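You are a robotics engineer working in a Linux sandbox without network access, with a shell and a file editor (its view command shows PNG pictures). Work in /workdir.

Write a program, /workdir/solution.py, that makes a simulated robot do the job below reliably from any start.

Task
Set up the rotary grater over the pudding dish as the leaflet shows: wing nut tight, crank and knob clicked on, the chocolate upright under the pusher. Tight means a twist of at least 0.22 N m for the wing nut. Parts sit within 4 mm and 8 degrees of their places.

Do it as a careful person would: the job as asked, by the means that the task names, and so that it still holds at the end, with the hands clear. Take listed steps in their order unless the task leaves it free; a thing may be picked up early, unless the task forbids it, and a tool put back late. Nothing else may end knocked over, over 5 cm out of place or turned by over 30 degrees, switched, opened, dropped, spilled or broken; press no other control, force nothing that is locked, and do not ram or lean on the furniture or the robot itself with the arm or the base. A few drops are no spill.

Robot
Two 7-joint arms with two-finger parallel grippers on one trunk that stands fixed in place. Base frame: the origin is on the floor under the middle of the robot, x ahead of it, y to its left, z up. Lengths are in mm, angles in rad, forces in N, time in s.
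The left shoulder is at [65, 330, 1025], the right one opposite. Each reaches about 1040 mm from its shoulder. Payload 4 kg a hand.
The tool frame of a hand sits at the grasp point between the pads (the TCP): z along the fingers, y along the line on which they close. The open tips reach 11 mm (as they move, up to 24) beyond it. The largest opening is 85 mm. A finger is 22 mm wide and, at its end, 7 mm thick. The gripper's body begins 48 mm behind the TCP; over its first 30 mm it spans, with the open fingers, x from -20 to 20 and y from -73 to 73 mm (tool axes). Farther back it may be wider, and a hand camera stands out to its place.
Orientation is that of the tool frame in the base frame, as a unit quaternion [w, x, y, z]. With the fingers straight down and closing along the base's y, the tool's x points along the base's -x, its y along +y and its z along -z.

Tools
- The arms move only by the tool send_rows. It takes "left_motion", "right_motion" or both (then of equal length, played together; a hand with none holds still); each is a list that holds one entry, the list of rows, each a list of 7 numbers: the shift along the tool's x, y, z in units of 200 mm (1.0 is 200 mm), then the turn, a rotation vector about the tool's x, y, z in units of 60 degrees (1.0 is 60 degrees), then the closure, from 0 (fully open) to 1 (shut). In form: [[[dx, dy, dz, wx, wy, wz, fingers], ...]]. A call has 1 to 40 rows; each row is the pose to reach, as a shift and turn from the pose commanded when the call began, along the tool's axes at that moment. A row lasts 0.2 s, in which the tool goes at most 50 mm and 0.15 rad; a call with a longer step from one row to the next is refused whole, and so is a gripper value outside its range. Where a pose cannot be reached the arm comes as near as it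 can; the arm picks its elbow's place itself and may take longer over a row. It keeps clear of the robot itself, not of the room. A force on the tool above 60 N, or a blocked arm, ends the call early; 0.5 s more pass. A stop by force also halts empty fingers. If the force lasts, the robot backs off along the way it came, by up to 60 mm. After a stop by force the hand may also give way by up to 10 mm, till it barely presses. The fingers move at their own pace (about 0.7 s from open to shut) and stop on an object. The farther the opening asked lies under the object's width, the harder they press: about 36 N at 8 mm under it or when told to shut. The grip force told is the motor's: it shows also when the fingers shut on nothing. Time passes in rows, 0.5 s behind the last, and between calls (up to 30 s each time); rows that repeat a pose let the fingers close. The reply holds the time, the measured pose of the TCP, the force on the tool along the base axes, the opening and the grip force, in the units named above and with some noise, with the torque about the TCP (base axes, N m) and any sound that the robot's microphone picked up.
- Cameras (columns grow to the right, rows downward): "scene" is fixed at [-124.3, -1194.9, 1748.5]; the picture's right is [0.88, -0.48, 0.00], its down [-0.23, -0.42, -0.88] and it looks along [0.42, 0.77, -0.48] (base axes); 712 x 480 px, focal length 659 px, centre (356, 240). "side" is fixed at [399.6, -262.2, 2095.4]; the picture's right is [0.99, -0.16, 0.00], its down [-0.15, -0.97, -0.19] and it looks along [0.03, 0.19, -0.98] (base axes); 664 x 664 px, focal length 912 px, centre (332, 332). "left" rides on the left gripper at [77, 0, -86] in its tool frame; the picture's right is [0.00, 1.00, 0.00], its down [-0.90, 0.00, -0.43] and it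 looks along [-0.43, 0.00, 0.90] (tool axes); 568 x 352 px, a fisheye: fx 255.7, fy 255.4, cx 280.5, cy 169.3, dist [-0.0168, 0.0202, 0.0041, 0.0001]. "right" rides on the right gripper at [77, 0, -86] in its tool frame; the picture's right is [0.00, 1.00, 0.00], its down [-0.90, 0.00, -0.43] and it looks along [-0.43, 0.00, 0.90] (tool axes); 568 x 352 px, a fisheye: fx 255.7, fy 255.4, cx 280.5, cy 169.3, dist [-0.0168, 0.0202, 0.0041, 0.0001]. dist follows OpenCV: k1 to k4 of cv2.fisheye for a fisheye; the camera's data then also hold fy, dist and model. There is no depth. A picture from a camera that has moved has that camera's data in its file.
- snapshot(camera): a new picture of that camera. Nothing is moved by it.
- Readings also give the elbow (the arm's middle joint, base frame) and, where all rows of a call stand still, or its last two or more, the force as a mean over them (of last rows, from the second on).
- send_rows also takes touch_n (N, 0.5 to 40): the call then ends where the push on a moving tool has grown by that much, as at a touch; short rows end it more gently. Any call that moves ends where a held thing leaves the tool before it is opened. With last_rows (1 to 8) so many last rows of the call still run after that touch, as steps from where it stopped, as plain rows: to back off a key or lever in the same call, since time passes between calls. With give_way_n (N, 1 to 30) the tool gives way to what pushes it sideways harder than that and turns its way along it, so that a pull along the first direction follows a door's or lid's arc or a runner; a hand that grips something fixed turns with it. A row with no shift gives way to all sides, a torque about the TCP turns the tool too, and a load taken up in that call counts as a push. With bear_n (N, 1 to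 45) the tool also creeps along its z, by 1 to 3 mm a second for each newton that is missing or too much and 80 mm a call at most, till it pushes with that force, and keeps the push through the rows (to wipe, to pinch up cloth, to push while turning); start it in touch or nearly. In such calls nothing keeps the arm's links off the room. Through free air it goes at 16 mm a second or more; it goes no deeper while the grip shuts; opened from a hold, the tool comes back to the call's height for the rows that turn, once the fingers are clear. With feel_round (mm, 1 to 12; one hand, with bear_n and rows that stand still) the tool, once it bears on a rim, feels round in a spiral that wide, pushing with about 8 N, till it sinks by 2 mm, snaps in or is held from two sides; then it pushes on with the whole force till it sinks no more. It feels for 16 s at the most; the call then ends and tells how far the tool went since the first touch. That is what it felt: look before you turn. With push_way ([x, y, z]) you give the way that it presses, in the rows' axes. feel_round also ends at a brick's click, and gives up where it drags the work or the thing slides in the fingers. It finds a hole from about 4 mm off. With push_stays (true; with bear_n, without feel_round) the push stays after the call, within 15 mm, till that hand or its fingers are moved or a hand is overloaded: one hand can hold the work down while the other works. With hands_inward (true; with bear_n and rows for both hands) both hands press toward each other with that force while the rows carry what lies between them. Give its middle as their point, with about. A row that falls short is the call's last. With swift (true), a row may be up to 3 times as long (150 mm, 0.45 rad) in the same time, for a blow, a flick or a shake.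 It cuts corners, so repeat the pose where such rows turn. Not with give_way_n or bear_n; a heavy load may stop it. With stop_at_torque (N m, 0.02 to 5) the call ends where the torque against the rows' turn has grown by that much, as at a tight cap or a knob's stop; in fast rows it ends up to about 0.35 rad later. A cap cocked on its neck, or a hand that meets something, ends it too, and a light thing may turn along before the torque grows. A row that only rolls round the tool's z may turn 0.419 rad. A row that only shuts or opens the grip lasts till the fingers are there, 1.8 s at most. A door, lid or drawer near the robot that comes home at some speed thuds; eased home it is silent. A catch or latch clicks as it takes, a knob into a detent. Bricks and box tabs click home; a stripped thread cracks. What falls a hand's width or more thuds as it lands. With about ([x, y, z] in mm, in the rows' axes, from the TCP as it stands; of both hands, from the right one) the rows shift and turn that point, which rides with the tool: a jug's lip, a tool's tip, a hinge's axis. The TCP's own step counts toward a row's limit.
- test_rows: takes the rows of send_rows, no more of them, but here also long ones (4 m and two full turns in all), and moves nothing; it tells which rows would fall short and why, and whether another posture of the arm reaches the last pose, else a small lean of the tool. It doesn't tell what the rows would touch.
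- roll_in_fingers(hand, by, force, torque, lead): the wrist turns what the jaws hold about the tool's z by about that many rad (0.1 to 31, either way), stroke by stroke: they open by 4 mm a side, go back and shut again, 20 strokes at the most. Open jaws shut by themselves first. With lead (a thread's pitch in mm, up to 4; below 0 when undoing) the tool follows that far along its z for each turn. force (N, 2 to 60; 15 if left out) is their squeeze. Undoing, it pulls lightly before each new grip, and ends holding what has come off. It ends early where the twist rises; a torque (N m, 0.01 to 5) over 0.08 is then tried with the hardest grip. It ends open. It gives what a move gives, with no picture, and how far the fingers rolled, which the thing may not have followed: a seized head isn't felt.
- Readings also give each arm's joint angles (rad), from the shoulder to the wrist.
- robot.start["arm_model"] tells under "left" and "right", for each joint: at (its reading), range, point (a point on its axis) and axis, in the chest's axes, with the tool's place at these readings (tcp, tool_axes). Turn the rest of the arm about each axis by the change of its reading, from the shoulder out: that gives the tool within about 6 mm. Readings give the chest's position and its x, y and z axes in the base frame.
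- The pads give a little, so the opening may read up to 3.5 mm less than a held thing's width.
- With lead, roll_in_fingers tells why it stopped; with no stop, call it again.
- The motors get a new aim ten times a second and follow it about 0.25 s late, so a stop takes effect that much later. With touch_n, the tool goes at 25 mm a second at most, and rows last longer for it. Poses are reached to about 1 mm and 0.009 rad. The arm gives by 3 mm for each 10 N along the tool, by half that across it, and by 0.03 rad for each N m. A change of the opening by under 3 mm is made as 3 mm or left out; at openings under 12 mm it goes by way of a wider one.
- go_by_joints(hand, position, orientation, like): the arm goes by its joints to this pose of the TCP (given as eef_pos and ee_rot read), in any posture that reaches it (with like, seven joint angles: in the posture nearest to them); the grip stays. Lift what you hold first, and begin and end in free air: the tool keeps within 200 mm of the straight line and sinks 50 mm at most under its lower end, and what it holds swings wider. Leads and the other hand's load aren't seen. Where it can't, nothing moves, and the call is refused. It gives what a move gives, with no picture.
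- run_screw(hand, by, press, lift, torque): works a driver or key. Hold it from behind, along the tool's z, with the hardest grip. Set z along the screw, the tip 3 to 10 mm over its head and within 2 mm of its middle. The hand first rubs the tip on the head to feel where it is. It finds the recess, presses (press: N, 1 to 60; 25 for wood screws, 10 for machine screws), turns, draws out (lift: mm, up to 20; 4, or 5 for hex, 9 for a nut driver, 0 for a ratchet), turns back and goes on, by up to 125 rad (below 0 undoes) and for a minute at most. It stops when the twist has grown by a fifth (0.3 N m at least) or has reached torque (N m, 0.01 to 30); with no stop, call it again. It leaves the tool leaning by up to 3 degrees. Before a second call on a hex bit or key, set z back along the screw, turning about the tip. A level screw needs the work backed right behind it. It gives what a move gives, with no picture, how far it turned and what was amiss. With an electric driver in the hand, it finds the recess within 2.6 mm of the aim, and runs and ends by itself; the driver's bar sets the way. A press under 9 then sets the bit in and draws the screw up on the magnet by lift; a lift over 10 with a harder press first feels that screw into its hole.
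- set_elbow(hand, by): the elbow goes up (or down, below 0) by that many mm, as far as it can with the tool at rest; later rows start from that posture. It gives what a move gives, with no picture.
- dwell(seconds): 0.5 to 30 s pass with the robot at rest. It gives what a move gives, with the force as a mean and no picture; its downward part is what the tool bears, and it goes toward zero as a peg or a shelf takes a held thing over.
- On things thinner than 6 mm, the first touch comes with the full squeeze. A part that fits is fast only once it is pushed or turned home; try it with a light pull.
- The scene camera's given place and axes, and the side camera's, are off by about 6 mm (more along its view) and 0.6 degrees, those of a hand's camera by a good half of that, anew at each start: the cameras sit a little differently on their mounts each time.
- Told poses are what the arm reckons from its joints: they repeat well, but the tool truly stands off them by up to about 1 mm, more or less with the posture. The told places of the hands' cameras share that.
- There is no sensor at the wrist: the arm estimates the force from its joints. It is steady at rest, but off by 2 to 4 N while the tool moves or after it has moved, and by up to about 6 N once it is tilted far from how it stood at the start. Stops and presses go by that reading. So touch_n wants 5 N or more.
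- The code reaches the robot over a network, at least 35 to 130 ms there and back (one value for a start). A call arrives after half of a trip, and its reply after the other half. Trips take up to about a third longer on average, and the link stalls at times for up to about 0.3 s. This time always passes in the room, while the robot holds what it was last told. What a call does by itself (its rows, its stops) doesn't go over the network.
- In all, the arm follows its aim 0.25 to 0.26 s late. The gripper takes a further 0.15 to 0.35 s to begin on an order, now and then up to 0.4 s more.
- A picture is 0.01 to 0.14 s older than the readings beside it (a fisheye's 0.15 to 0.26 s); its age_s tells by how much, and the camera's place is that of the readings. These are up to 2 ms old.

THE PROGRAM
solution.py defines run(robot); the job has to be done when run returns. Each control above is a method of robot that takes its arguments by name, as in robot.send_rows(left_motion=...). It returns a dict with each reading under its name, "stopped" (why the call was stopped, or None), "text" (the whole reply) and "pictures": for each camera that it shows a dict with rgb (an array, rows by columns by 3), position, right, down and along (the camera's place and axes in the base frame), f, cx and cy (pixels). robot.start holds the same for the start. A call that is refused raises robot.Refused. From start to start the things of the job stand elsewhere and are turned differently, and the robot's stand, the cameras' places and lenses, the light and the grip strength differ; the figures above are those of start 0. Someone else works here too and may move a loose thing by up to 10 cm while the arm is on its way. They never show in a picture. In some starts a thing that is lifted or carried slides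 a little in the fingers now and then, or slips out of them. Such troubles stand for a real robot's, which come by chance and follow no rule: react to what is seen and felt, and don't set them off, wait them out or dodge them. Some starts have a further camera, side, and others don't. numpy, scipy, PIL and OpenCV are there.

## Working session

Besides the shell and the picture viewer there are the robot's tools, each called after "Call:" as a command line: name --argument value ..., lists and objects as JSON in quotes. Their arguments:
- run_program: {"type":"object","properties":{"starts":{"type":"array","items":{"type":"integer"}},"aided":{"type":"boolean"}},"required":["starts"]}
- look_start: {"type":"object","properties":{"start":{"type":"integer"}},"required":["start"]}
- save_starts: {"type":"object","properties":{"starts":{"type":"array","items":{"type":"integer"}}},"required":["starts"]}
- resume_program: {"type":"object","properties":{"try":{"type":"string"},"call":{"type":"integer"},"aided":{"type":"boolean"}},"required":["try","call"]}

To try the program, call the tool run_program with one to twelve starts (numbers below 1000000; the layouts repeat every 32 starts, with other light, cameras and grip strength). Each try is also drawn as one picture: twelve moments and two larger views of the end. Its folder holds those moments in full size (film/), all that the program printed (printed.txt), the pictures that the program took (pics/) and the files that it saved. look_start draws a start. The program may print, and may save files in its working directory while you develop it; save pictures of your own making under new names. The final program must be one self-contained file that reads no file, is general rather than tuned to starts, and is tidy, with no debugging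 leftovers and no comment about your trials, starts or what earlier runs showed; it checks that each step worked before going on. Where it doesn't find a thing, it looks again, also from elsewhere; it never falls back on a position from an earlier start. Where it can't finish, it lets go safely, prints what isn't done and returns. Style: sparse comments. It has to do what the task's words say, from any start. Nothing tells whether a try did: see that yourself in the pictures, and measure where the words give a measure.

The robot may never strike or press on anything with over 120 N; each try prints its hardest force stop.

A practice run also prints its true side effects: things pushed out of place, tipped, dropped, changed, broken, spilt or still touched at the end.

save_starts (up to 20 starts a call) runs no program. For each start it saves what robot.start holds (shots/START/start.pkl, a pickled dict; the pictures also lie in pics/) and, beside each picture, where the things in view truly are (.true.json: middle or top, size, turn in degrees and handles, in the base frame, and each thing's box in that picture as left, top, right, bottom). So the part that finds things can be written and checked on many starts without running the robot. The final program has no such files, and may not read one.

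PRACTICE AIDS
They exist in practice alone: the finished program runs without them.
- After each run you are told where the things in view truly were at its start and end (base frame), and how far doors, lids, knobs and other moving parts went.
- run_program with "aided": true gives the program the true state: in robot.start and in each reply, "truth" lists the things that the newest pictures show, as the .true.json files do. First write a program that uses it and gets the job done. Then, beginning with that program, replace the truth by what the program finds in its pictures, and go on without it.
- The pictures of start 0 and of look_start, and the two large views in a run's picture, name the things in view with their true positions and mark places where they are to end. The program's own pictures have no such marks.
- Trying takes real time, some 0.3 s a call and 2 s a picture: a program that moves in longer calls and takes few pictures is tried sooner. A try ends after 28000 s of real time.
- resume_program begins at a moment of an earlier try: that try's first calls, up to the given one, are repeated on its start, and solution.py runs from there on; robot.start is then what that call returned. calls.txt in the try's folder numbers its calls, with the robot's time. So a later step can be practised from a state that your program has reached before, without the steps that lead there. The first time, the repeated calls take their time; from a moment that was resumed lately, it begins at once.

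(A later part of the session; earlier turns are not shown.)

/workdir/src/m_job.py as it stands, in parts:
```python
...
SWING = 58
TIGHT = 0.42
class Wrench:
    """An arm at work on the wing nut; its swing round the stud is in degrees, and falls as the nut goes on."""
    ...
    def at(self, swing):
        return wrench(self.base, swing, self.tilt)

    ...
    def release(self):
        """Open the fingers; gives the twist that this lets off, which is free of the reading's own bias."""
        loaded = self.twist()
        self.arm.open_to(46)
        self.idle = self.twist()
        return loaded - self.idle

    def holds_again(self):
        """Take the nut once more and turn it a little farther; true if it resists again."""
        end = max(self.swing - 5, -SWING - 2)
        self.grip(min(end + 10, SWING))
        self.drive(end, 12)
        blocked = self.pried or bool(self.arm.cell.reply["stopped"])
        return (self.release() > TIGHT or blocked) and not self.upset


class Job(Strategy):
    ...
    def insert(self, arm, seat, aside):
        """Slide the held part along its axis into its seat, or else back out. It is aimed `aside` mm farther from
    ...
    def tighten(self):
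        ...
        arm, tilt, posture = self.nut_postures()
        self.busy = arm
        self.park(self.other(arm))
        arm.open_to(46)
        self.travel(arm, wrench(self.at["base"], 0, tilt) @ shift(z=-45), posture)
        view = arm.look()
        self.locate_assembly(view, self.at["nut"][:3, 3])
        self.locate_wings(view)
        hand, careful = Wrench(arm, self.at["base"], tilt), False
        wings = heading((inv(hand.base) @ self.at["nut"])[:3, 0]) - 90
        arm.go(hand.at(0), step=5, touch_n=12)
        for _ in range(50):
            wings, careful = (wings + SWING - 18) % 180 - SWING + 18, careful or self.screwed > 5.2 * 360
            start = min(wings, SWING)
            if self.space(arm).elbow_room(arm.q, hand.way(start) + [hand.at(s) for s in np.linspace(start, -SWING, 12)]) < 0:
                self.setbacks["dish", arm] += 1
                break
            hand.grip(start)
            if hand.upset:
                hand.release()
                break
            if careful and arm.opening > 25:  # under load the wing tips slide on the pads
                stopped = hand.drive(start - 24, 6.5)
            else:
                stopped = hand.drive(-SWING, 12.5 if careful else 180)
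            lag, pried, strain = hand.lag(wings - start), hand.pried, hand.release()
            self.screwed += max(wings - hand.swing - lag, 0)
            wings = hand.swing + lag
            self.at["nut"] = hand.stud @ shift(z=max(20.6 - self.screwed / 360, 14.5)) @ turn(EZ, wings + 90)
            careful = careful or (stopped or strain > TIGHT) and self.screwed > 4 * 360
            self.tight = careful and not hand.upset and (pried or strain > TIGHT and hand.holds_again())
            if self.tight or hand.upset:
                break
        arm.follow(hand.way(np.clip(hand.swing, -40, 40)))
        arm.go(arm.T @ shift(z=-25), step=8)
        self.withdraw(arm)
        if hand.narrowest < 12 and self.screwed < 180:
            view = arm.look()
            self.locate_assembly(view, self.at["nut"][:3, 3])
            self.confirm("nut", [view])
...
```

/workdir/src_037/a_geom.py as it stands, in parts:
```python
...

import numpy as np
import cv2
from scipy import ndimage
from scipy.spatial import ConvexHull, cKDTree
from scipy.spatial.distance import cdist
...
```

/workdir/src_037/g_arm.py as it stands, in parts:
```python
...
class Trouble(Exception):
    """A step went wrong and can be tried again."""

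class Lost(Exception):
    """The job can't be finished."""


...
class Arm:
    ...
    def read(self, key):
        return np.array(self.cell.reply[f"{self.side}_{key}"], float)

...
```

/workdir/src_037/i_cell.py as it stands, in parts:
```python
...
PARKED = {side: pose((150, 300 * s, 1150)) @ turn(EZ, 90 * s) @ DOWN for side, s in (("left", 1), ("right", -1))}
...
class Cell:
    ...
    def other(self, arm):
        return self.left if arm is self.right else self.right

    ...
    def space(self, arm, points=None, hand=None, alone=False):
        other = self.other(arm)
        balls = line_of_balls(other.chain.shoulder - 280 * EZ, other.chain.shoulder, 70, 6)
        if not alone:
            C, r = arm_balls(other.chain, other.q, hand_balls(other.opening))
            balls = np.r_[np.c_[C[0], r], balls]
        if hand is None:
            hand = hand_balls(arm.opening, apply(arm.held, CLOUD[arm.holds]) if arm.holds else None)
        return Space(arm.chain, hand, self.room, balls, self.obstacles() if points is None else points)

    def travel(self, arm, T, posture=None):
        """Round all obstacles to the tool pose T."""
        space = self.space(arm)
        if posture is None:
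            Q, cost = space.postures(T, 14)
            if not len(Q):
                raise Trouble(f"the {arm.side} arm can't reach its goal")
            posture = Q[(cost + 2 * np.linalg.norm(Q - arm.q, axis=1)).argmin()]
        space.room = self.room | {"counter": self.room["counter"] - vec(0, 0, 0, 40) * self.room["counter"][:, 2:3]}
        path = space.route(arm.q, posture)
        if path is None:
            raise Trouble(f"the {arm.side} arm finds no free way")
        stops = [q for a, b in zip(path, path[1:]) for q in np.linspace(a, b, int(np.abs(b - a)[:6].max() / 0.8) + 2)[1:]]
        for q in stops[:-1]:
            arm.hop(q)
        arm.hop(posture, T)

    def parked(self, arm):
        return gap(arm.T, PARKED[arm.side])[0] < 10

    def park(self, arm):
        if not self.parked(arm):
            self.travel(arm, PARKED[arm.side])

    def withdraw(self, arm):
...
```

```bash
cd /workdir && cat src/j_watch.py src/k_handle.py src/l_next.py
```

```text
# ---------------------------------------------------------------- keeping track of the things

SURVEY = ((60, 100, -60), (200, 110, -45), (200, 270, 0), (190, 420, 45), (50, 420, 90), (50, 270, 30))
LEFT_SURVEY = ((60, 400, 30), (170, 440, -45), (110, 250, 0))
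LARGE, SMALL = ("base", "housing", "drum", "dish", "hopper", "crank", "pusher"), ("chocolate", "knob", "washer", "nut")
NEAR_ALIKE = {"knob": shift(z=35) @ DOWN, "hopper": turn(EZ, 90), "pusher": turn(EZ, 90)}
IN_FINGERS, SLIPPED = vec(0.7, 0.3, 0.7, 0.5, 1.5, 0.5), vec(1.5, 0.4, 1.5, 1, 3, 1)
SEATED = vec(1.5, 1.5, 1.5, 3, 3, 3)


class Watch(Cell):
    def __init__(self, robot):
        super().__init__(robot)
        self.missing, self.ruled_out = set(LARGE + SMALL), defaultdict(list)
        self.oriented = False

    def assembly(self):
        return {name: T for name, T in self.at.items() if name not in self.loose and name != "rest"}

    def aloft(self, name):
        return centre(name, self.at[name])[2] > COUNTER + 100

    def known(self):
        gone = self.missing | (set(self.assembly()) if "base" in self.missing else set())
        return {name: T for name, T in self.at.items() if name not in gone}

    def put(self, name, T):
        """Note a thing's new pose; what is mounted on the base goes with it."""
        if name == "base" and name in self.at:
            change = T @ inv(self.at[name])
            self.at.update({part: change @ A for part, A in self.assembly().items()})
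        self.at[name] = T
        self.missing.discard(name)

    def calibrate(self, arm, views):
        for attempt in range(4):
            mount = camera_mount([view.pic for view in views]) if views else None
            if mount is not None:
                return self.remount(arm, views, mount)
            views += self.survey(arm, [(120, 400 - 90 * attempt, 40 * attempt)])
        raise Trouble(f"the {arm.side} camera doesn't show its fingers")

    def remount(self, arm, views, mount):
        arm.mount = mount
        for view in views:
            view.mount = mount

    def get_bearings(self):
        """Find the counter, tune the hands' cameras and find the parts."""
        self.corner = find_hob([arm.view(self.reply) for arm in self.arms])
        if self.corner is None:
            self.corner = find_hob([View(self.robot.snapshot(camera="scene")["pictures"]["scene"], screen=np.zeros((0, 3, 3)))])
        if self.corner is None:
            raise Trouble("the counter isn't in sight")
        self.room, seen = kitchen(self.corner), {}
        for arm, stops in ((self.left, LEFT_SURVEY), (self.right, SURVEY)):
            seen[arm] = self.survey(arm, stops)
            self.calibrate(arm, seen[arm])
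        views = seen[self.left] + seen[self.right]
        self.recognise(views, LARGE)
        for arm in (self.right, self.left, self.right) if self.at else ():
            self.remount(arm, seen[arm], camera_lean(seen[arm], self.at))
            for name, T in self.at.items():
                self.at[name] = refit(views, name, T, self.at).pose
        doubtful, self.oriented = self.recognise(views, LARGE) + self.recognise(views, SMALL), True
        self.confirm_finds(doubtful)

    def recognise(self, views, names, any_way=False):
        """Search the pictures for those of these things that are missing; gives the doubtful finds."""
        names, doubtful = [name for name in names if name in self.missing], []
        if not names or not views:
            return doubtful
        masked = {name: T for name, T in self.known().items() if name != "base" or not any_way}
        scan = Scan(views, self.corner + (-60, -60), self.corner + (330, 540), masked)
        for name in names:
            ways = [(k, 0) for k in range(len(rests(name)) if any_way or name == "knob" else 1)]
            ways += [(k, PLATE) for k, _ in ways if any_way and name != "base"]
            match = search(scan, views, name, self.known(), ways, self.ruled_out[name])
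            if match.share > 0.5:
                self.put(name, self.right_way_round(views, match.pose) if name == "base" else match.pose)
                doubtful += [name] * int(match.share < 0.62 or any_way)
                if name == "drum" and not any_way:
                    self.at["rest"] = shift(*apply(match.pose, (0, 0, 51))[:2], COUNTER) @ turn(EZ, heading(match.pose[:3, 2]))
        return doubtful

    def right_way_round(self, views, T):
        """The base's plate looks the same from both ends; what stands on it tells them apart."""
        mounted = [MESH[name].at(inv(self.at["base"]) @ A) for name, A in self.assembly().items() if name != "base"]
        fittings, hiding = sum(mounted, base_fittings()), screens(views, "base", T, self.known())
        T = max((T @ S for S in spins(2)), key=lambda A: fit(views, fittings, A, ON_COUNTER / 5, None, hiding, FINE).share)
        return refit(views, "base", T, self.known()).pose

    def confirm_finds(self, names):
        for name in names:
            views = self.look_closely(centre(name, self.at[name]))
            if views and not self.locate(views[0], name):
                self.ruled_out[name].append(self.at[name])

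    def find_missing(self):
        """Look for the missing things round where they were, then all over the counter."""
        spots = [centre(name, self.at[name])[:2] - self.corner for name in self.missing & set(self.at)]
        near = [(*np.clip(p + (0, 45 * np.sign(yaw)), 0, (260, 480)), yaw) for p in spots for yaw in (-70, 0, 70)]
        arm = self.left if near and self.parked(self.right) else self.right
        rounds = [(arm, near), (self.other(arm), near), (self.right, SURVEY), (self.left, [(x, y, -yaw) for x, y, yaw in SURVEY])]
        views = []
        for arm, stops in rounds:
            if self.missing and stops:
                views = self.survey(arm, stops) + views[:6]
                for any_way in (False, True, True):
                    self.confirm_finds(self.recognise(views, LARGE + SMALL, any_way))
        self.ruled_out.clear()

    def locate(self, view, name):
        """Take a loose part's pose anew from a close picture; false if it isn't there."""
        T = self.at[name]
        match = polish([view], name, refit([view], name, T, self.at, reaches=WIDE), self.at)
        if name in NEAR_ALIKE and (name != "knob" or abs(T[2, 2]) < 0.5):
            rival = moved(resting(name, match.pose @ NEAR_ALIKE[name]), PLATE * EZ * (centre(name, T)[2] > COUNTER + PLATE + 9))
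            match = max(match, polish([view], name, refit([view], name, rival, self.at), self.at), key=share)
        if match.share < (0.5 if right_colour([view], name, match.pose, self.at) else 0.75):
            self.missing.add(name)
            return False
        self.put(name, match.pose)
        return True

    def locate_assembly(self, view, focus):
        """Take the pose of the base and all on it anew, going most by what is near the focus."""
        base = self.at["base"]
        parts = {name: inv(base) @ T for name, T in self.assembly().items()}
        firm = scene({name: T for name, T in parts.items() if name not in ("crank", "knob", "chocolate", "pusher")})
        hiding = [[view.screen] + [apply(T, MESH[name].tris) for name, T in self.at.items() if name not in parts or name == "crank"]]
        level = shift(*base[:2, 3], COUNTER) @ turn(EZ, heading(base[:3, 0]))

        def near(T):
            return fit([view], firm, T, vec(4, 4, 0.15, 0.03, 0.03, 1.5), pose(focus), hiding, WIDE, 60)

        match = near(level)
        if match.share < 0.48:
            pushed = max((near(moved(level, vec(*d, 0))) for d in np.r_[circle(8, 6), circle(16, 10)]), key=share)
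            match = near(pushed.pose) if pushed.share > max(match.share + 0.15, 0.5) else match
        if match.share > 0.4:
            self.put("base", match.pose)
        elif match.share < 0.22 and match.length > 25:
            self.missing.add("base")
            raise Trouble("the base isn't where it was")

    def locate_in_hand(self, view, arm):
        """Take the held part's pose in the fingers anew; it may have slid down or turned between the pads."""
        name, T = arm.holds, arm.T
        mesh, hiding = MESH[name], screens([view], name, T @ arm.held, self.at)
        pads = T @ shift(z=tip_reach(arm.opening) - 8)
        match = fit([view], mesh, T @ arm.held, IN_FINGERS, pads, hiding, FINE)
        if match.share < 0.68:
            down = unit(-T[2, :3] * vec(1, 0, 1) + 0.01 * EZ)
            slides = [d * down for d in (0, 4, 8, 12, 17)] + [-4 * down, 4 * np.cross(EY, down), -4 * np.cross(EY, down)]
            best = 0.1
            for slide, turned, twisted in product(slides, (0, -8, 8, -18, 18), (0, -8, 8) if name == "knob" else (0,)):
                start = pads @ nudge(np.r_[slide, twisted, turned, 0]) @ inv(pads) @ T @ arm.held
                slipped = fit([view], mesh, start, SLIPPED, pads, hiding, WIDE[2:])
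                far, swung = gap(inv(pads) @ slipped.pose @ inv(T @ arm.held) @ pads, np.eye(4))
                gain = slipped.share - match.share - min(0.015 * far + 0.01 * swung, 0.2)
                if gain > best and slipped.share > 0.5:
                    best, found = gain, slipped
            if best > 0.1:
                # depth shows only in the part's size, so a small change of it counts for nothing
                sight = unit(centre(name, self.at[name]) - view.T[:3, 3])
                deeper, doubt = (centre(name, found.pose) - centre(name, self.at[name])) @ sight, 45 / RADIUS[name]
                match = found._replace(pose=moved(found.pose, -np.clip(deeper, -doubt, doubt) * sight))
        if match.share > 0.4:
            arm.held, self.at[name] = inv(T) @ match.pose, match.pose
        return match.share

    def locate_crank(self, view):
        """Take the crank's swing anew, from where its bare pin stands out; if the knob hides that, from its edges."""
        plumb, eye = self.at["housing"] @ SEATS["crank"].pose, view.T[:3, 3]
        before = screens([view], "crank", self.at["crank"], self.at)
        hiding = np.concatenate(before[0] + [lathe((12.4, 0), (12.4, 19)).at(plumb).tris])

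        def contrast(T):
            axis = apply(T, [(PIN, 0, z) for z in range(9, 29)])
            P = axis[:, None] + np.arange(-6.25, 6.3, 0.5)[:, None] * unit(np.cross(T[:3, 2], axis[0] - eye))
            uv = view.project(P)
            seen = view.shows(uv).all(1) & ~hidden(P[:, 0], hiding, eye) & ~hidden(P[:, -1], hiding, eye)
            colour = (view.sample(view.channels, uv) * vec(0.3, 1, 1))[seen].sum(0) / (seen.sum() + 2)
            left, right = (np.linalg.norm(side.mean(0) - colour[5:-5].mean(0)) for side in (colour[:5], colour[-5:]))
            return np.sqrt(left * right)

        T = max((plumb @ turn(EZ, swung) for swung in np.arange(-30, 30.1, 0.25)), key=contrast)
        if contrast(T) < 25:
            match = max((fit([view], MESH["crank"], plumb @ turn(EZ, swung), vec(0.3, 0.3, 0.3, 0.1, 0.1, 4), plumb, before, FINE)
                         for swung in range(-24, 25, 6)), key=share)
            T = match.pose if match.share > 0.4 else self.at["crank"]
        self.at["crank"] = T

    def locate_chocolate(self, views):
        """Take the chocolate's place along the drum anew and give its offset; in the dark chute only its hue shows it."""
        hopper = refit(views[:1], "hopper", self.at["hopper"], self.at, SEATED, WIDE[1:]).pose
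        H, xs = moved(self.at["housing"], (hopper - self.at["hopper"])[:3, 3] * (1, 1, 0)), np.arange(-20, 20.1, 0.25)
        P = apply(H, plane(xs, np.arange(-8, 8.1, 0.5), SEATS["pusher"].pose[2, 3]))
        P = P[:, ~hidden(P[len(xs) // 2], apply(hopper, MESH["hopper"].tris), views[0].T[:3, 3])]
        if not P.size:
            return 0
        light, red, yellow = np.mean([view.sample(view.channels, view.project(P)) for view in views], (0, 2)).T
        hue = (red - 0.6 * yellow) / np.maximum(light, np.median(light[np.abs(xs) < 6]) + 1e-3)
        offsets = np.arange(-5.75, 5.8, 0.25)
        inside = 11.2 - np.abs(xs - offsets[:, None])
        offset = offsets[(inside * np.exp(-0.5 * inside ** 2) @ hue).argmax()]
        self.at["chocolate"] = H @ shift(offset, 0, SEATS["pusher"].pose[2, 3] - 30)
        return offset

    def locate_wings(self, view):
        """Take the wing nut's turn anew, if the picture clearly shows another."""
        T, play = self.at["nut"], vec(0.4, 0.4, 1, 0.5, 0.5, 6)
        matches = [refit([view], "nut", T @ turn(EZ, turned), self.at, play) for turned in range(0, 180, 12)]
        if max(matches, key=share).share > max(matches[0].share + 0.15, 0.5):
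            self.at["nut"] = max(matches, key=share).pose

    def watch(self, view):
        """Notice if a thing in the picture has been moved."""
        for name in self.loose - self.missing - {arm.holds for arm in self.arms} | {"base"}:
            T = self.at[name]
            if np.linalg.norm(centre(name, T) - view.T[:3, 3]) < 330 and not self.aloft(name):
                match = refit([view], name, T, self.at, reaches=WIDE)
                if match.length > 1.5 * RADIUS[name] + 10 and match.share < 0.2:
                    self.missing.add(name)


# ---------------------------------------------------------------- taking, carrying and setting down

HOVER = 55


class Handler(Watch):
    def holder(self, name):
        return next((arm for arm in self.arms if arm.holds == name), None)

    def take(self, plan):
        arm, name = plan.arm, plan.name
        self.park(self.other(arm))
        arm.open_to(plan.width + PLAY)
        self.travel(arm, plan.poses[0], plan.postures[1])
        arm.go(moved(plan.pick, HOVER * EZ))
        view, before = arm.look(), self.at[name]
        if not self.aloft(name):
            self.locate(view, name)
        self.watch(view)
        if self.missing:
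            raise Trouble(f"the {' and the '.join(sorted(self.missing))} can't be seen where expected")
        alike = spins(360) if len(SPINS[name]) > 4 else SPINS[name]
        pick = min((self.at[name] @ S @ inv(before) @ plan.pick for S in alike), key=lambda T: gap(T, plan.pick)[1])
        far, turned = gap(pick, plan.pick)
        if far > 7 or turned > 12:
            raise Trouble(f"the {name} lies otherwise than thought")
        self.missing.add(name)
        arm.go(moved(pick, 35 * EZ), touch_n=12)
        arm.go(pick, step=4, touch_n=10)
        arm.open_to(0)
        if not -4.5 < arm.opening - plan.width < 3:
            raise Trouble(f"the fingers have missed the {name}")
        self.missing.discard(name)
        arm.holds, arm.held, arm.width = name, inv(arm.T) @ pick @ plan.held, arm.opening
        arm.go(moved(arm.T, 25 * EZ), step=8)

    def fetch(self, plan):
        """Bring the part before its goal."""
        arm = self.busy = plan.arm
        if not arm.holds:
            self.take(plan)
        self.park(self.other(arm))
        for T, q in zip(plan.poses, plan.postures[1:]):
            arm.hop(q, T)

    def let_go(self, arm):
        arm.holds, width = None, arm.opening
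        for wider in (3.5, PLAY - 2):
            arm.open_to(min(85, width + wider))
        self.withdraw(arm)

    def lower(self, arm):
        """Straight down until the held part stands, and leave it there."""
        name = arm.holds
        height = apply(self.at[name], CLOUD[name])[:, 2].min() - COUNTER
        if not arm.slide(-max(height - 8, 0) * EZ, step=5, touch_n=8)["stopped"]:
            arm.slide(-(min(height, 8) + 4) * EZ, step=1.5, touch_n=6)
        self.let_go(arm)

    def set_down(self, plan):
        arm, name = plan.arm, plan.name
        self.fetch(plan)
        self.locate_in_hand(arm.look(), arm)
        T = moved(plan.goal.pose @ inv(arm.held), plan.goal.out)
        if any(Planner(self, name, self.at).places(arm.held, plan.width, [plan.goal])):
            arm.go(T, step=8, touch_n=12)
        self.lower(arm)
        self.at[name] = resting(name, self.at[name])
        self.locate(arm.look(), name)

    def free_spots(self, name, keep_clear):
        """Places on the counter, well apart, where the part can stand; the roomiest and handiest first."""
        P = plane(np.arange(0, 260, 15), np.arange(30, 480, 15), 0).reshape(-1, 3) + self.on_counter(0, 0)
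        taken = np.r_[cloud({k: T for k, T in self.at.items() if k != name}), np.reshape(keep_clear, (-1, 3))]
        room = cKDTree(taken[:, :2]).query(P[:, :2])[0] - RADIUS[name]
        far = np.max([np.linalg.norm((P - arm.chain.shoulder)[:, :2], axis=1) for arm in self.arms], 0)
        worth = np.minimum(room, 40) - 0.03 * np.linalg.norm(P - centre(name, self.at[name]), axis=1) - 0.15 * np.maximum(far - 600, 0)
        spots = []
        for k in np.argsort(-worth):
            if room[k] > 6 and all(np.linalg.norm(P[k] - spot) > 70 for spot in spots):
                spots.append(P[k])
        return spots[:5]

    def lay_anew(self, name, suits, keep_clear=()):
        """A plan that lays the part elsewhere so that it suits what comes next; `suits` gives the cost of that."""
        planner, seat, options = Planner(self, name, self.at, self.holder(name)), seat_of(name, self.at, self.loose), []
        for k, rest in list(enumerate(rests(name)))[name == "drum":1 if name == "dish" else None]:
            unusual = 0 if k == 0 and name != "knob" else 60 + centre(name, rest)[2]
            for rank, spot in enumerate(self.free_spots(name, keep_clear)):
                for S in spins(8)[:max(1, 8 // len(SPINS[name])) if abs(rest[2, 2]) > 0.99 else 8]:
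                    T = pose(spot) @ S @ rest
                    options.append((unusual + 22 * rank + apart(name, T, seat)[1] / 2, T))
        best, weighed = None, 0
        for _, T in sorted(options, key=lambda option: option[0])[:80]:
            plan = planner.best([Goal(T @ A, 25 * EZ, 0) for A in ALIKE[name]], effort=20)
            if plan and (best is None or plan.cost + 10 < best.cost):
                plan, weighed = plan._replace(cost=plan.cost + suits(self.at | {name: T})), weighed + 1
                if plan.cost < (best.cost if best else np.inf):
                    best = plan
            if best and best.cost < 50 + 4 * weighed:
                break
        return best


# ---------------------------------------------------------------- deciding what to move next

EASY = 40


class Strategy(Handler):
    def __init__(self, robot):
        super().__init__(robot)
        self.detours, self.shut, self.laid = Counter(), {}, set()

    def foreseen(self, name, at):
        """The things as they will stand when it is this part's turn."""
        return at | {part: seat_of(part, at, self.loose) for part in earlier(name) if part in self.loose}

    def seat_plan(self, name, at=None):
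        """The plan that mounts the part now or, with the things `at` other poses, when its turn has come."""
        things = self.at if at is None else self.foreseen(name, at)
        planner = Planner(self, name, things, self.holder(name) if at is None else None, earlier(name))
        backed = (lambda plan: self.backing_pose(plan, things) is not None) if name in CLICKED else None
        return planner.best(seat_goals(name, things, self.loose), backed, 120 if at is None else 40)

    def seat_cost(self, name, at):
        plan = self.seat_plan(name, at)
        return plan.cost if plan else np.inf

    def backing_pose(self, plan, at):
        """Tool pose and posture in which the other hand backs the drum while the plan's hand pushes."""
        arm, other = plan.arm, self.other(plan.arm)
        points = cloud({k: T for k, T in at.items() if k not in (plan.name, "drum")})
        space = self.space(other, points, hand_balls(36), alone=True)
        C, r = arm_balls(arm.chain, np.array(plan.postures[-2:]), hand_balls(plan.width))
        space.balls = np.r_[space.balls, np.c_[C[0], r], np.c_[C[1], r]]
        best = np.inf, None
        for cost, T in sorted(backing(at["drum"]), key=lambda option: option[0]):
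            before = moved(T, 10 * at["drum"][:3, 2])
            if cost < best[0] and min(hand_clearance(A, 36, points) for A in [T] + upward(before)) > 6:
                Q, effort = space.thread([space.postures(A, 14) for A in (moved(before, 60 * EZ), T)], other.q)
                if cost + effort < best[0]:
                    best = cost + effort, (T, Q[0])
        return best[1]

    def aside(self, name, keep_clear=()):
        """A plan that lays the part out of the way, if possible so that it is easy to mount from there."""
        return self.lay_anew(name, lambda at: min(self.seat_cost(name, at), 70), keep_clear)

    def shut_in(self, name):
        """Will the parts mounted before it leave hardly a way to take this one?"""
        def ways(at):
            planner = Planner(self, name, at)
            grips = (T for cost, _, T, _ in planner.grips() if cost < 30)
            return len(list(islice((T for T in grips if any(len(planner.stage(arm, T)[0]) for arm in self.arms)), 12)))

        if name not in self.shut or apart(name, self.shut[name][0], self.at[name])[0] > 5:
            then = ways({k: T for k, T in self.foreseen(name, self.at).items() if k not in later(name)})
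            self.shut[name] = self.at[name], then < 5 and ways({k: self.at[k] for k in (name, "base")}) > 2 * then + 1
        return self.shut[name][1]

    def make_way(self, name):
        """A plan that moves a loose thing which hinders the mounting of this part."""
        others = {k: self.at[k] for k in self.loose - {name}}
        ideal = self.seat_plan(name, {k: T for k, T in self.at.items() if k not in others})
        blockers = in_the_way(ideal, others) if ideal and ideal.cost < EASY else []
        return next(filter(None, (self.aside(k, swept(ideal)) for k in blockers)), None)

    def clear_round(self, name):
        """A plan that moves the nearest loose thing away from this part or its seat."""
        spots = np.array([centre(name, self.at[name]), centre(name, seat_of(name, self.at, self.loose))])
        far = {k: np.linalg.norm((spots - centre(k, self.at[k]))[:, :2], axis=1).min() - RADIUS[k] for k in self.loose - {name}}
        clear = np.concatenate([disc(spot, RADIUS[name] + 60) for spot in spots])
        return next(filter(None, (self.aside(k, clear) for k in sorted(far, key=far.get) if far[k] < RADIUS[name] + 55)), None)

    def next_move(self, name):
        """A plan, and whether it mounts the part or only makes way for that or for a later part."""
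        holding = self.holder(name)
        for part in [] if holding else later(name):
            plan = self.detours[part] < 2 and self.shut_in(part) and self.aside(part, disc(self.at["base"][:3, 3], 125))
            if plan:
                self.detours[part] += 1
                return plan, False
        direct = self.seat_plan(name)
        if direct and (self.detours[name] > 2 or direct.cost < EASY * (2 if holding or name in self.laid else 1)):
            return direct, True
        self.detours[name] += 1
        if self.detours[name] > 8:
            raise Lost(f"there is no way to bring the {name} to its place")
        plan = (not holding and self.make_way(name)) or self.lay_anew(name, lambda at: self.seat_cost(name, at))
        if direct and (not plan or plan.name == name and plan.cost > direct.cost + 5):
            return direct, True
        plan = plan or (self.aside(name) if holding else self.clear_round(name) or self.aside(name))
        if not plan:
            raise Lost(f"there is no way to take the {name}")
        self.laid.add(plan.name)
        return plan, False

    def set_aside(self, name, keep_clear=()):
        plan = self.aside(name, keep_clear)
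        if plan is None:
            raise Lost(f"there is no place to put the {name} aside")
        self.set_down(plan)
```

```bash
cd /workdir && cat ed.py && rm -rf src_038 && cp -r src src_038 && cat > /tmp/e.py <<'EOF'
import sys; sys.path.insert(0,'/workdir')
p='/workdir/src/m_job.py'
s=open(p).read()
def sub(a,b):
    global s
    assert s.count(a)==1,(a,s.count(a))
    s=s.replace(a,b)
sub('''    def holds_again(self):
        """Take the nut once more and turn it a little farther; true if it resists again."""
        end = max(self.swing - 5, -SWING - 2)
''','''    def holds_again(self, end):
        """Take the nut once more and turn it the last bit to this swing; true if it resists again."""
        end = max(end, -SWING - 2)
''')
sub("(self.release() > TIGHT or blocked)","(self.release() > TIGHT - 0.08 or blocked)")
sub('''        hand, careful = Wrench(arm, self.at["base"], tilt), False
''','''        hand, careful, on_tips = Wrench(arm, self.at["base"], tilt), False, 0
''')
sub('''            if careful and arm.opening > 25:  # under load the wing tips slide on the pads
''','''            on_tips = on_tips + 1 if careful and arm.opening > 25 else 0
            if on_tips:  # under load the wing tips slide on the pads
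''')
sub('''            self.tight = careful and not hand.upset and (pried or strain > TIGHT and hand.holds_again())
''','''            if careful and not hand.upset:
                self.tight = pried or strain > TIGHT and hand.holds_again(hand.swing - 5) or on_tips > 2 and hand.holds_again(-SWING - 2)
''')
open(p,'w').write(s)
EOF
./py /tmp/e.py; cat dryt.py | head -60; ./tr.sh 38 53 | grep -n -i -B6 -A3 "no free way" | cut -c1-200 | head -80
```

```text
import re
def sub(path, old, new, count=1):
    s=open(path).read()
    assert old in s, (path, old[:60])
    open(path,'w').write(s.replace(old,new,count))
def method(path, name, new):
    s=open(path).read()
    m=re.search(r'^( *)def '+name+r'\(.*?(?=\n\n+(?:\1| {0,4})(?:def |class |@|#|[A-Z_]+ ?[,=])|\Z)', s, re.S|re.M)
    i=m.start(); ind=m.group(1)
    lines=s[i:].split('\n'); k=1
    while k<len(lines) and (not lines[k].strip() or lines[k].startswith(ind+' ')): k+=1
    while not lines[k-1].strip(): k-=1
    open(path,'w').write(s[:i]+new.strip('\n')+'\n'+'\n'.join(lines[k:]))
src=open('dry.py').read()
a=src.index('        def tighten(s):'); b=src.index('        def locate(s')
src=src[:a]+'''        def tighten(s):
            s.expect=15.8
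            try: Job.tighten(s)
            finally: out.append(f'screwed {s.screwed} tight {s.tight}')
            raise Lost('stop')
        def locate_wings(s,*a): pass
'''+src[b:]
src=src.replace("s.reply=dict(s.reply,stopped=None,text='')","s.reply=dict(s.reply,stopped=None,text='')\n            for a in s.arms: s.reply[a.side+'_moment']=[0,0,0.7*(s.screwed>2100 and a.closure>0.99)]")
exec(src)
162-451 sits knob M(0.94,72.0) moved [-0.9 -0.3 -1.3] 0.4deg err [1.4 0.2 -0.7] tilt 90 yaw 170.0
163-451 step
164-451 next_move hopper
165-451 next_move -> <hopper right c5 w42 lean 0/0 cam -0.0 n6 to [482.8 -32.3 1037.]> True
166-451 seat <hopper right c5 w42 lean 0/0 cam -0.0 n6 to [482.8 -32.3 1037.]>
167-451 take <hopper right c5 w42 lean 0/0 cam -0.0 n6 to [482.8 -32.3 1037.]>
168:451 !! take Trouble('the left arm finds no free way')
169-451 recover
170-451 step
171-451 next_move hopper
172-451 next_move -> <hopper right c17 w42 lean 0/0 cam -0.0 n6 to [482.8 -32.3 1037.]> True
173-451 seat <hopper right c17 w42 lean 0/0 cam -0.0 n6 to [482.8 -32.3 1037.]>
174-451 take <hopper right c17 w42 lean 0/0 cam -0.0 n6 to [482.8 -32.3 1037.]>
175:451 !! take Trouble('the left arm finds no free way')
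176-451 recover
177-451 step
178-451 next_move hopper
179-451 next_move -> <hopper right c29 w42 lean 0/0 cam -0.0 n6 to [482.8 -32.3 1037.]> True
180-451 seat <hopper right c29 w42 lean 0/0 cam -0.0 n6 to [482.8 -32.3 1037.]>
181-451 take <hopper right c29 w42 lean 0/0 cam -0.0 n6 to [482.8 -32.3 1037.]>
182:451 !! take Trouble('the left arm finds no free way')
183-451 recover
184-451 step
185-451 next_move hopper
```

```bash
cd /workdir && cat tr.sh; grep -n "" runs/038_start53/trace.txt | grep -E "^\S*\[(43[0-9]|44[0-9]|45[0-9]|46[0-9]) " | cut -c1-230 | head -90
```

```text
#!/bin/bash
# tr.sh RUN START [FROM TO] : without range, no call lines
f=/workdir/runs/$(printf %03d $1)_start$2/trace.txt
if [ -z "$3" ]; then grep -v '^\[[0-9]* [0-9]*s\] *\. ' $f; else awk -v a=$3 -v b=$4 '{n=substr($1,2)+0} n>=a && n<=b' $f; fi | sed -E 's/^\[([0-9]+) [0-9]+s\] +/\1 /; s/ +/ /g; s/\[ /[/g; s/ \]/]/g; s/; the commanded pose[^|]*//; s/the force on the tool changed by as much as was asked/TOUCH/; s/\(right hand\)|\(left hand\)//g' | cut -c1-${W:-190}
528:[430 1076s]       . send r [ 488.8   37.  1016.2] F [0.9 0.6 1.2] Mz -0.21 op 34.4 {'touch_n': 12} 
529:[431 1080s]       . send r [ 485.8   26.1 1016. ] F [1.1 3.  1.6] Mz -0.12 op 34.4 {'touch_n': 5} 
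530:[432 1082s]       . send r [ 485.7   26.1 1016.1] F [2.5 3.2 1.2] Mz -0.1 op 34.4  
531:[432 1082s]    aim <knob left c26 w24 lean 18/36 cam 0.3 n11 to [475.6 -71.  955.4]> 
532:[434 1088s]     locate_in_hand knob M(0.88,78.0) 0.88 moved [-1.1 -1.8 -0.1] 2.4deg err [-0.6  0.2 -0.8] tilt 89 yaw 168.0
533:[434 1088s]     locate_assembly base M(0.65,150.40720035158446)  moved [-0.4 -2.7 -0.1] 0.2deg err [-1.7 -1.3  0.4] tilt 0 yaw -100.0
534:[434 1089s]     locate_crank  swing 1.5 err [-1.2 -1.2  0.7] tilt 90 yaw -10.0
535:[434 1089s]    insert left  
536:[435 1097s]       . send l [ 458.5 -137.8  968.5] F [-0.4 -0.6  1.3] Mz 0.0 op 24.4 {'touch_n': 10} 
537:[436 1108s]       . send l [ 463.  -107.6  968.3] F [ 0.7 -2.9  1.3] Mz 0.21 op 24.4 {'touch_n': 7} stopped in row 25 (left hand): the force on the tool changed by as much as was asked; the commanded pose now lies on the row's
538:[436 1108s]    insert -> True
539:[436 1108s]    click_on left 
540:[437 1110s]       . send l [ 462.5 -107.2  968.4] F [ 0.8 -6.7  1.6] Mz 0.17 op 24.4  
541:[437 1110s]       . send r [ 484.9   26.6 1017.6] F [4.3 5.  0.8] Mz -0.02 op 35.3  
542:[438 1113s]       . send l [ 462.2 -106.7  968.3] F [  1.3 -11.6   1.6] Mz 0.1 op 24.4  
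543:[438 1113s]       . send r [ 484.8   26.5 1017.7] F [ 5.6  7.9 -0.1] Mz 0.08 op 35.3  
544:[439 1116s]       . send l [ 462.1 -106.5  968.3] F [  1.2 -14.9   1.5] Mz 0.07 op 24.4  
545:[439 1116s]       . send r [ 484.7   26.4 1017.9] F [ 8.  12.7 -1.4] Mz 0.04 op 35.3  
546:[440 1118s]       . send l [ 462.2 -105.3  969. ] F [  1.1 -19.1   1. ] Mz 0.01 op 24.4  heard: snap
547:[440 1118s]       . send r [ 484.6   26.4 1018. ] F [10.5 15.8 -0.7] Mz 0.06 op 35.3  heard: snap
548:[441 1121s]       . send l [ 462.5 -105.8  968.9] F [-0.2 -8.4  1.7] Mz 0.03 op 24.4  
549:[441 1121s]       . send r [ 484.7   26.5 1017.8] F [6.  7.8 1. ] Mz 0.07 op 35.3  
550:[442 1124s]       . send l [ 462.6 -105.8  968.7] F [ 0.5 -5.3  1.7] Mz 0.01 op 24.4  
551:[442 1124s]       . send r [ 484.7   26.7 1017.6] F [3.3 4.1 2.1] Mz 0.02 op 35.6  
552:[443 1127s]       . send l [ 463.1 -106.3  968.9] F [-0.9 -4.2  1.5] Mz 0.13 op 24.4  
553:[443 1127s]       . send r [ 484.7   26.8 1017.6] F [2.3 2.6 1.6] Mz 0.04 op 35.6  
554:[443 1127s]    click_on -> True
555:[444 1129s]      . send r [ 487.3   35.8 1017.1] F [2.3 1.  1.4] Mz -0.36 op 35.6  
556:[445 1132s]      . send r [ 475.1   62.8 1036.7] F [1.3 0.9 1.6] Mz -0.43 op 35.6 {'touch_n': 15} 
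557:[446 1134s]      . send l [ 462.5 -105.9  968.8] F [ 2.2 -5.6  2.7] Mz 0.13 op 24.4 {'touch_n': 10} 
558:[446 1134s]    let_go left
559:[447 1136s]       . send l [ 462.9 -105.2  969. ] F [ 0.8 -2.   1.4] Mz 0.12 op 28.0  
560:[448 1137s]       . send l [ 462.9 -105.2  969. ] F [ 0.8 -2.   1.4] Mz 0.13 op 34.7  
561:[449 1138s]       . send l [ 443.9 -115.3  996.6] F [ 0.7 -2.2 -0.2] Mz -0.02 op 34.7 {'touch_n': 15} 
562:[451 1140s]     sits knob M(0.94,72.0)  moved [-0.9 -0.3 -1.3] 0.4deg err [ 1.4  0.2 -0.7] tilt 90 yaw 170.0
563:[451 1140s]  step
564:[451 1140s]   next_move hopper
565:[451 1141s]   next_move -> <hopper right c5 w42 lean 0/0 cam -0.0 n6 to [ 482.8  -32.3 1037. ]> True
566:[451 1141s]   seat <hopper right c5 w42 lean 0/0 cam -0.0 n6 to [ 482.8  -32.3 1037. ]>
567:[451 1141s]    take <hopper right c5 w42 lean 0/0 cam -0.0 n6 to [ 482.8  -32.3 1037. ]>
568:[451 1150s]    !! take Trouble('the left arm finds no free way')
569:[451 1150s]  recover
570:[451 1150s]  step
571:[451 1150s]   next_move hopper
572:[451 1152s]   next_move -> <hopper right c17 w42 lean 0/0 cam -0.0 n6 to [ 482.8  -32.3 1037. ]> True
573:[451 1152s]   seat <hopper right c17 w42 lean 0/0 cam -0.0 n6 to [ 482.8  -32.3 1037. ]>
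574:[451 1152s]    take <hopper right c17 w42 lean 0/0 cam -0.0 n6 to [ 482.8  -32.3 1037. ]>
575:[451 1160s]    !! take Trouble('the left arm finds no free way')
576:[451 1160s]  recover
577:[451 1160s]  step
578:[451 1160s]   next_move hopper
579:[451 1161s]   next_move -> <hopper right c29 w42 lean 0/0 cam -0.0 n6 to [ 482.8  -32.3 1037. ]> True
580:[451 1161s]   seat <hopper right c29 w42 lean 0/0 cam -0.0 n6 to [ 482.8  -32.3 1037. ]>
581:[451 1161s]    take <hopper right c29 w42 lean 0/0 cam -0.0 n6 to [ 482.8  -32.3 1037. ]>
582:[451 1167s]    !! take Trouble('the left arm finds no free way')
583:[451 1167s]  recover
584:[451 1167s]  step
585:[451 1167s]   next_move hopper
586:[451 1168s]    make_way hopper
587:[451 1169s]    lay_anew hopper 
588:[451 1171s]    lay_anew -> <hopper left c11 w42 lean 20/20 cam 0.3 n6 to [ 396. -185.  900.]>
589:[451 1171s]   next_move -> <hopper left c11 w42 lean 20/20 cam 0.3 n6 to [ 396. -185.  900.]> False
590:[451 1171s]   set_down <hopper left c11 w42 lean 20/20 cam 0.3 n6 to [ 396. -185.  900.]>
591:[451 1171s]    take <hopper left c11 w42 lean 20/20 cam 0.3 n6 to [ 396. -185.  900.]>
592:[452 1186s]       . go_b r [ 393.8 -332.1 1332.3] F [0.7 2.2 1.3] Mz -0.44 op 35.6  
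593:[453 1187s]       . go_b r [ 255.8 -308.5 1260.9] F [-0.3 -0.1  1.6] Mz -0.13 op 35.6  
594:[454 1189s]       . go_b r [ 153.8 -294.9 1161.3] F [-0.5 -0.3  1.9] Mz 0.06 op 35.6  
595:[455 1189s]       . go_b r [ 150.4 -300.7 1149.8] F [-0.1 -0.3  0.1] Mz -0.08 op 35.6  
596:[456 1190s]       . send l [ 444.  -115.2  996.5] F [ 0.9 -1.9 -0.1] Mz 0.05 op 54.0  
597:[457 1193s]       . go_b l [ 456.3 -222.4 1000.4] F [ 0.9 -0.5  0.2] Mz -0.01 op 54.0  
598:[458 1196s]       . go_b l [ 627.7 -204.3  998.4] F [-1.  -2.5  1.9] Mz 0.04 op 54.0  
599:[459 1196s]       . go_b l [ 620.7 -200.3  981.8] F [ 0.  -2.6  0.9] Mz 0.04 op 54.0  
600:[460 1197s]       . send l [ 620.5 -200.3  996.3] F [-0.9 -2.6  1.6] Mz 0.02 op 54.0  
601:[462 1199s]     locate hopper M(0.88,123.0) True moved [-0.6 -1.4 -0. ] 0.5deg err [ 0.5 -1.7  0.4] tilt 0 yaw -41.0
602:[463 1200s]       . send l [ 620.3 -202.   977.1] F [-0.1 -2.4  1.1] Mz -0.01 op 54.0 {'touch_n': 12} 
603:[464 1202s]       . send l [ 620.3 -202.5  941.7] F [-0.6 -1.3  1. ] Mz 0.06 op 54.0 {'touch_n': 10} 
604:[465 1203s]       . send l [ 620.4 -202.3  941.9] F [-0.5 -1.5  1.1] Mz 0.07 op 42.0  
605:[466 1205s]       . send l [ 620.4 -201.8  966.8] F [ 0.1 -3.6  0.1] Mz 0.09 op 42.0  
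606:[467 1206s]      . go_b l [ 620.7 -200.8  982.1] F [ 0.8 -1.1  0.6] Mz -0.05 op 42.0  
607:[468 1208s]      . go_b l [ 564.3 -194.4  997.4] F [ 0.3 -2.   2.4] Mz -0.03 op 42.0  
608:[469 1209s]      . go_b l [ 507.9 -190.2  994.3] F [ 0.  -1.8  0.7] Mz -0.07 op 42.0  
```

```bash
cd /workdir && cat > /tmp/e.py <<'EOF'
import sys; sys.path.insert(0,'/workdir')
from ed import *
sub('src/g_arm.py','''class Lost(Exception):''','''class NoWay(Trouble):
    """An arm finds no free way to its goal."""


class Lost(Exception):''')
sub('src/i_cell.py','''raise Trouble(f"the {arm.side} arm finds no free way")''','''raise NoWay(f"the {arm.side} arm finds no free way")''')
sub('src/i_cell.py','''        if not self.parked(arm):
            self.travel(arm, PARKED[arm.side])
''','''        other = self.other(arm)
        try:
            if not self.parked(arm):
                self.travel(arm, PARKED[arm.side])
        except NoWay:
            if self.parked(other) or other.holds:
                raise
            for each in (other, arm):
                self.travel(each, PARKED[each.side])
''')
EOF
./py /tmp/e.py; ./mk.sh final; ./py -c "
import solution; print('ok')"; ./py -m pyflakes solution.py 2>&1 | head; cat py; cat dry.py | head -30; grep -n '#' solution.py | grep -v -- '-----'
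```

```text
ok
python3.13: No module named pyflakes
#!/bin/sh
PYTHONPATH=/workdir:$PYTHONPATH exec python "$@"
# dry run of the job on truth with a kinematic robot:  dry.py START ...
from simw import *
import traceback, os
class Refused(Exception): pass
class Fake:
    Refused=Refused
    def __init__(s,k): s.start=start(k); s.k=k
def dry(k,verbose=False):
    out=[]; t0=time.time(); N=[0]; warn=[]
    class J(Job):
        def get_bearings(s):
            s.corner=vec(396,-312)+stand(k); s.room=kitchen(s.corner); s.at=true_poses(truth(k)); s.reply=dict(s.reply); s.oriented=True; s.missing=set()
            for a in s.arms:
                Q,c=s.space(a,alone=True).postures(pose((150,300*(1 if a is s.left else -1),1150))@turn(EZ,90*(1 if a is s.left else -1))@DOWN); s.setq(a,Q[(c+2*np.linalg.norm(Q-a.q,axis=1)).argmin()])
        def setq(s,a,q,T=None):
            T=a.chain.forward(q)[2][0] if T is None else T
            s.reply[a.side+'_joint angles']=q; s.reply[a.side+'_eef_pos']=T[:3,3]; s.reply[a.side+'_ee_rot']=quaternion(T)
        def call(s,name,**g):
            N[0]+=1; s.reply=dict(s.reply,stopped=None,text='')
            if name=='go_by_joints':
                a=getattr(s,g['hand']); s.setq(a,np.array(g['like']),read_pose({'x_ee_rot':g['orientation'],'x_eef_pos':g['position']},'x'))
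            if name=='send_rows':
                for a in s.arms:
                    rows=g.get(a.side+'_motion')
                    if not rows: continue
                    assert len(rows[0])<=40, 'too many rows'
                    T0=prev=a.T
                    for i,r in enumerate(rows[0]):
                        T=T0@pose(200*vec(*r[:3]),rot(np.radians(60)*vec(*r[3:6]))); far,tu=gap(prev,T); prev=T
                        assert far<50 and tu<8.59,('row too long',far,tu)
602:# the ranges of redness and of lightness
1082:# the tool's pose in the part, the width there, how far the pads may reach beyond, cost
1098:# in the leaflet's order: what a part sits on, its pose there, how far before that it starts its way in,
1099:# and how far short of it the part may stop when it has gone in
1134:    cost = -30 if name == "chocolate" else 0  # the fingers always come close to the hopper's rim
1136:    if name == "nut":  # it bottoms after whole turns, and has to do so where the fingers can bear on its wings' faces
1636:                # depth shows only in the part's size, so a small change of it counts for nothing
2098:        if name == "chocolate":  # in the dark chute it shows no edges
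2157:            if on_tips:  # under load the wing tips slide on the pads
```

```bash
cd /workdir && cat > v/unused.py <<'EOF'
import ast,re,collections
s=open('/workdir/solution.py').read(); t=ast.parse(s)
names=collections.Counter(re.findall(r'[A-Za-z_]\w*',s))
for n in ast.walk(t):
    if isinstance(n,(ast.FunctionDef,ast.ClassDef)) and names[n.name]<2: print('def',n.name)
    if isinstance(n,(ast.Import,ast.ImportFrom)):
        for a in n.names:
            if names[a.name]<2: print('import',a.name)
    if isinstance(n,ast.Name) and isinstance(n.ctx,ast.Store) and names[n.id]<2: print('var',n.id,n.lineno)
    if isinstance(n,ast.Attribute) and isinstance(n.ctx,ast.Store) and names[n.attr]<2: print('attr',n.attr,n.lineno)
print(max(len(l) for l in s.split('\n')), len(s.split('\n')))
EOF
./py v/unused.py; grep -n "ndimage" solution.py; timeout 500 ./py dryt.py 0 47 2>&1 | tail -8 | cut -c1-300
```

```text
import numpy
import ndimage
def __add__
146 2324
8:from scipy import ndimage
    ~~~~^^^^^
  File "<string>", line 72, in <module>
  File "<string>", line 66, in dry
  File "<string>", line 7, in __init__
  File "/workdir/dev.py", line 56, in start
    def start(s): return pickle.load(open(f'/workdir/shots/{s}/start.pkl','rb'))
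                                     ~~~~^^^^^^^^^^^^^^^^^^^^^^^^^^^^^^^^^^^^^^
FileNotFoundError: [Errno 2] No such file or directory: '/workdir/shots/47/start.pkl'
```

```bash
cd /workdir && sed -i '/^from scipy import ndimage$/d' src/a_geom.py && grep -ln ndimage dev.py dev_tail.py simw.py; ./py - <<'EOF'
import sys; sys.path.insert(0,'/workdir')
from ed import *
sub('src/a_geom.py','import numpy as np\nimport cv2\n','import cv2\nimport numpy as np\n')
EOF
./mk.sh final; timeout 500 ./py dryt.py 0 15 2>&1 | tail -8 | cut -c1-300; head -14 solution.py
```

```text
== 0 8s 131 houR | wasR | nutR | screwed 2192.6 tight True | LOST stop []
== 15 11s 167 houL | wasR | nutR | screwed 2312.6 tight True | LOST stop []
from collections import Counter, defaultdict, namedtuple
from contextlib import suppress
from functools import cache, cached_property
from itertools import islice, product

import cv2
import numpy as np
from scipy.spatial import ConvexHull, cKDTree
from scipy.spatial.distance import cdist
from scipy.spatial.transform import Rotation

EX, EY, EZ = np.eye(3)
```

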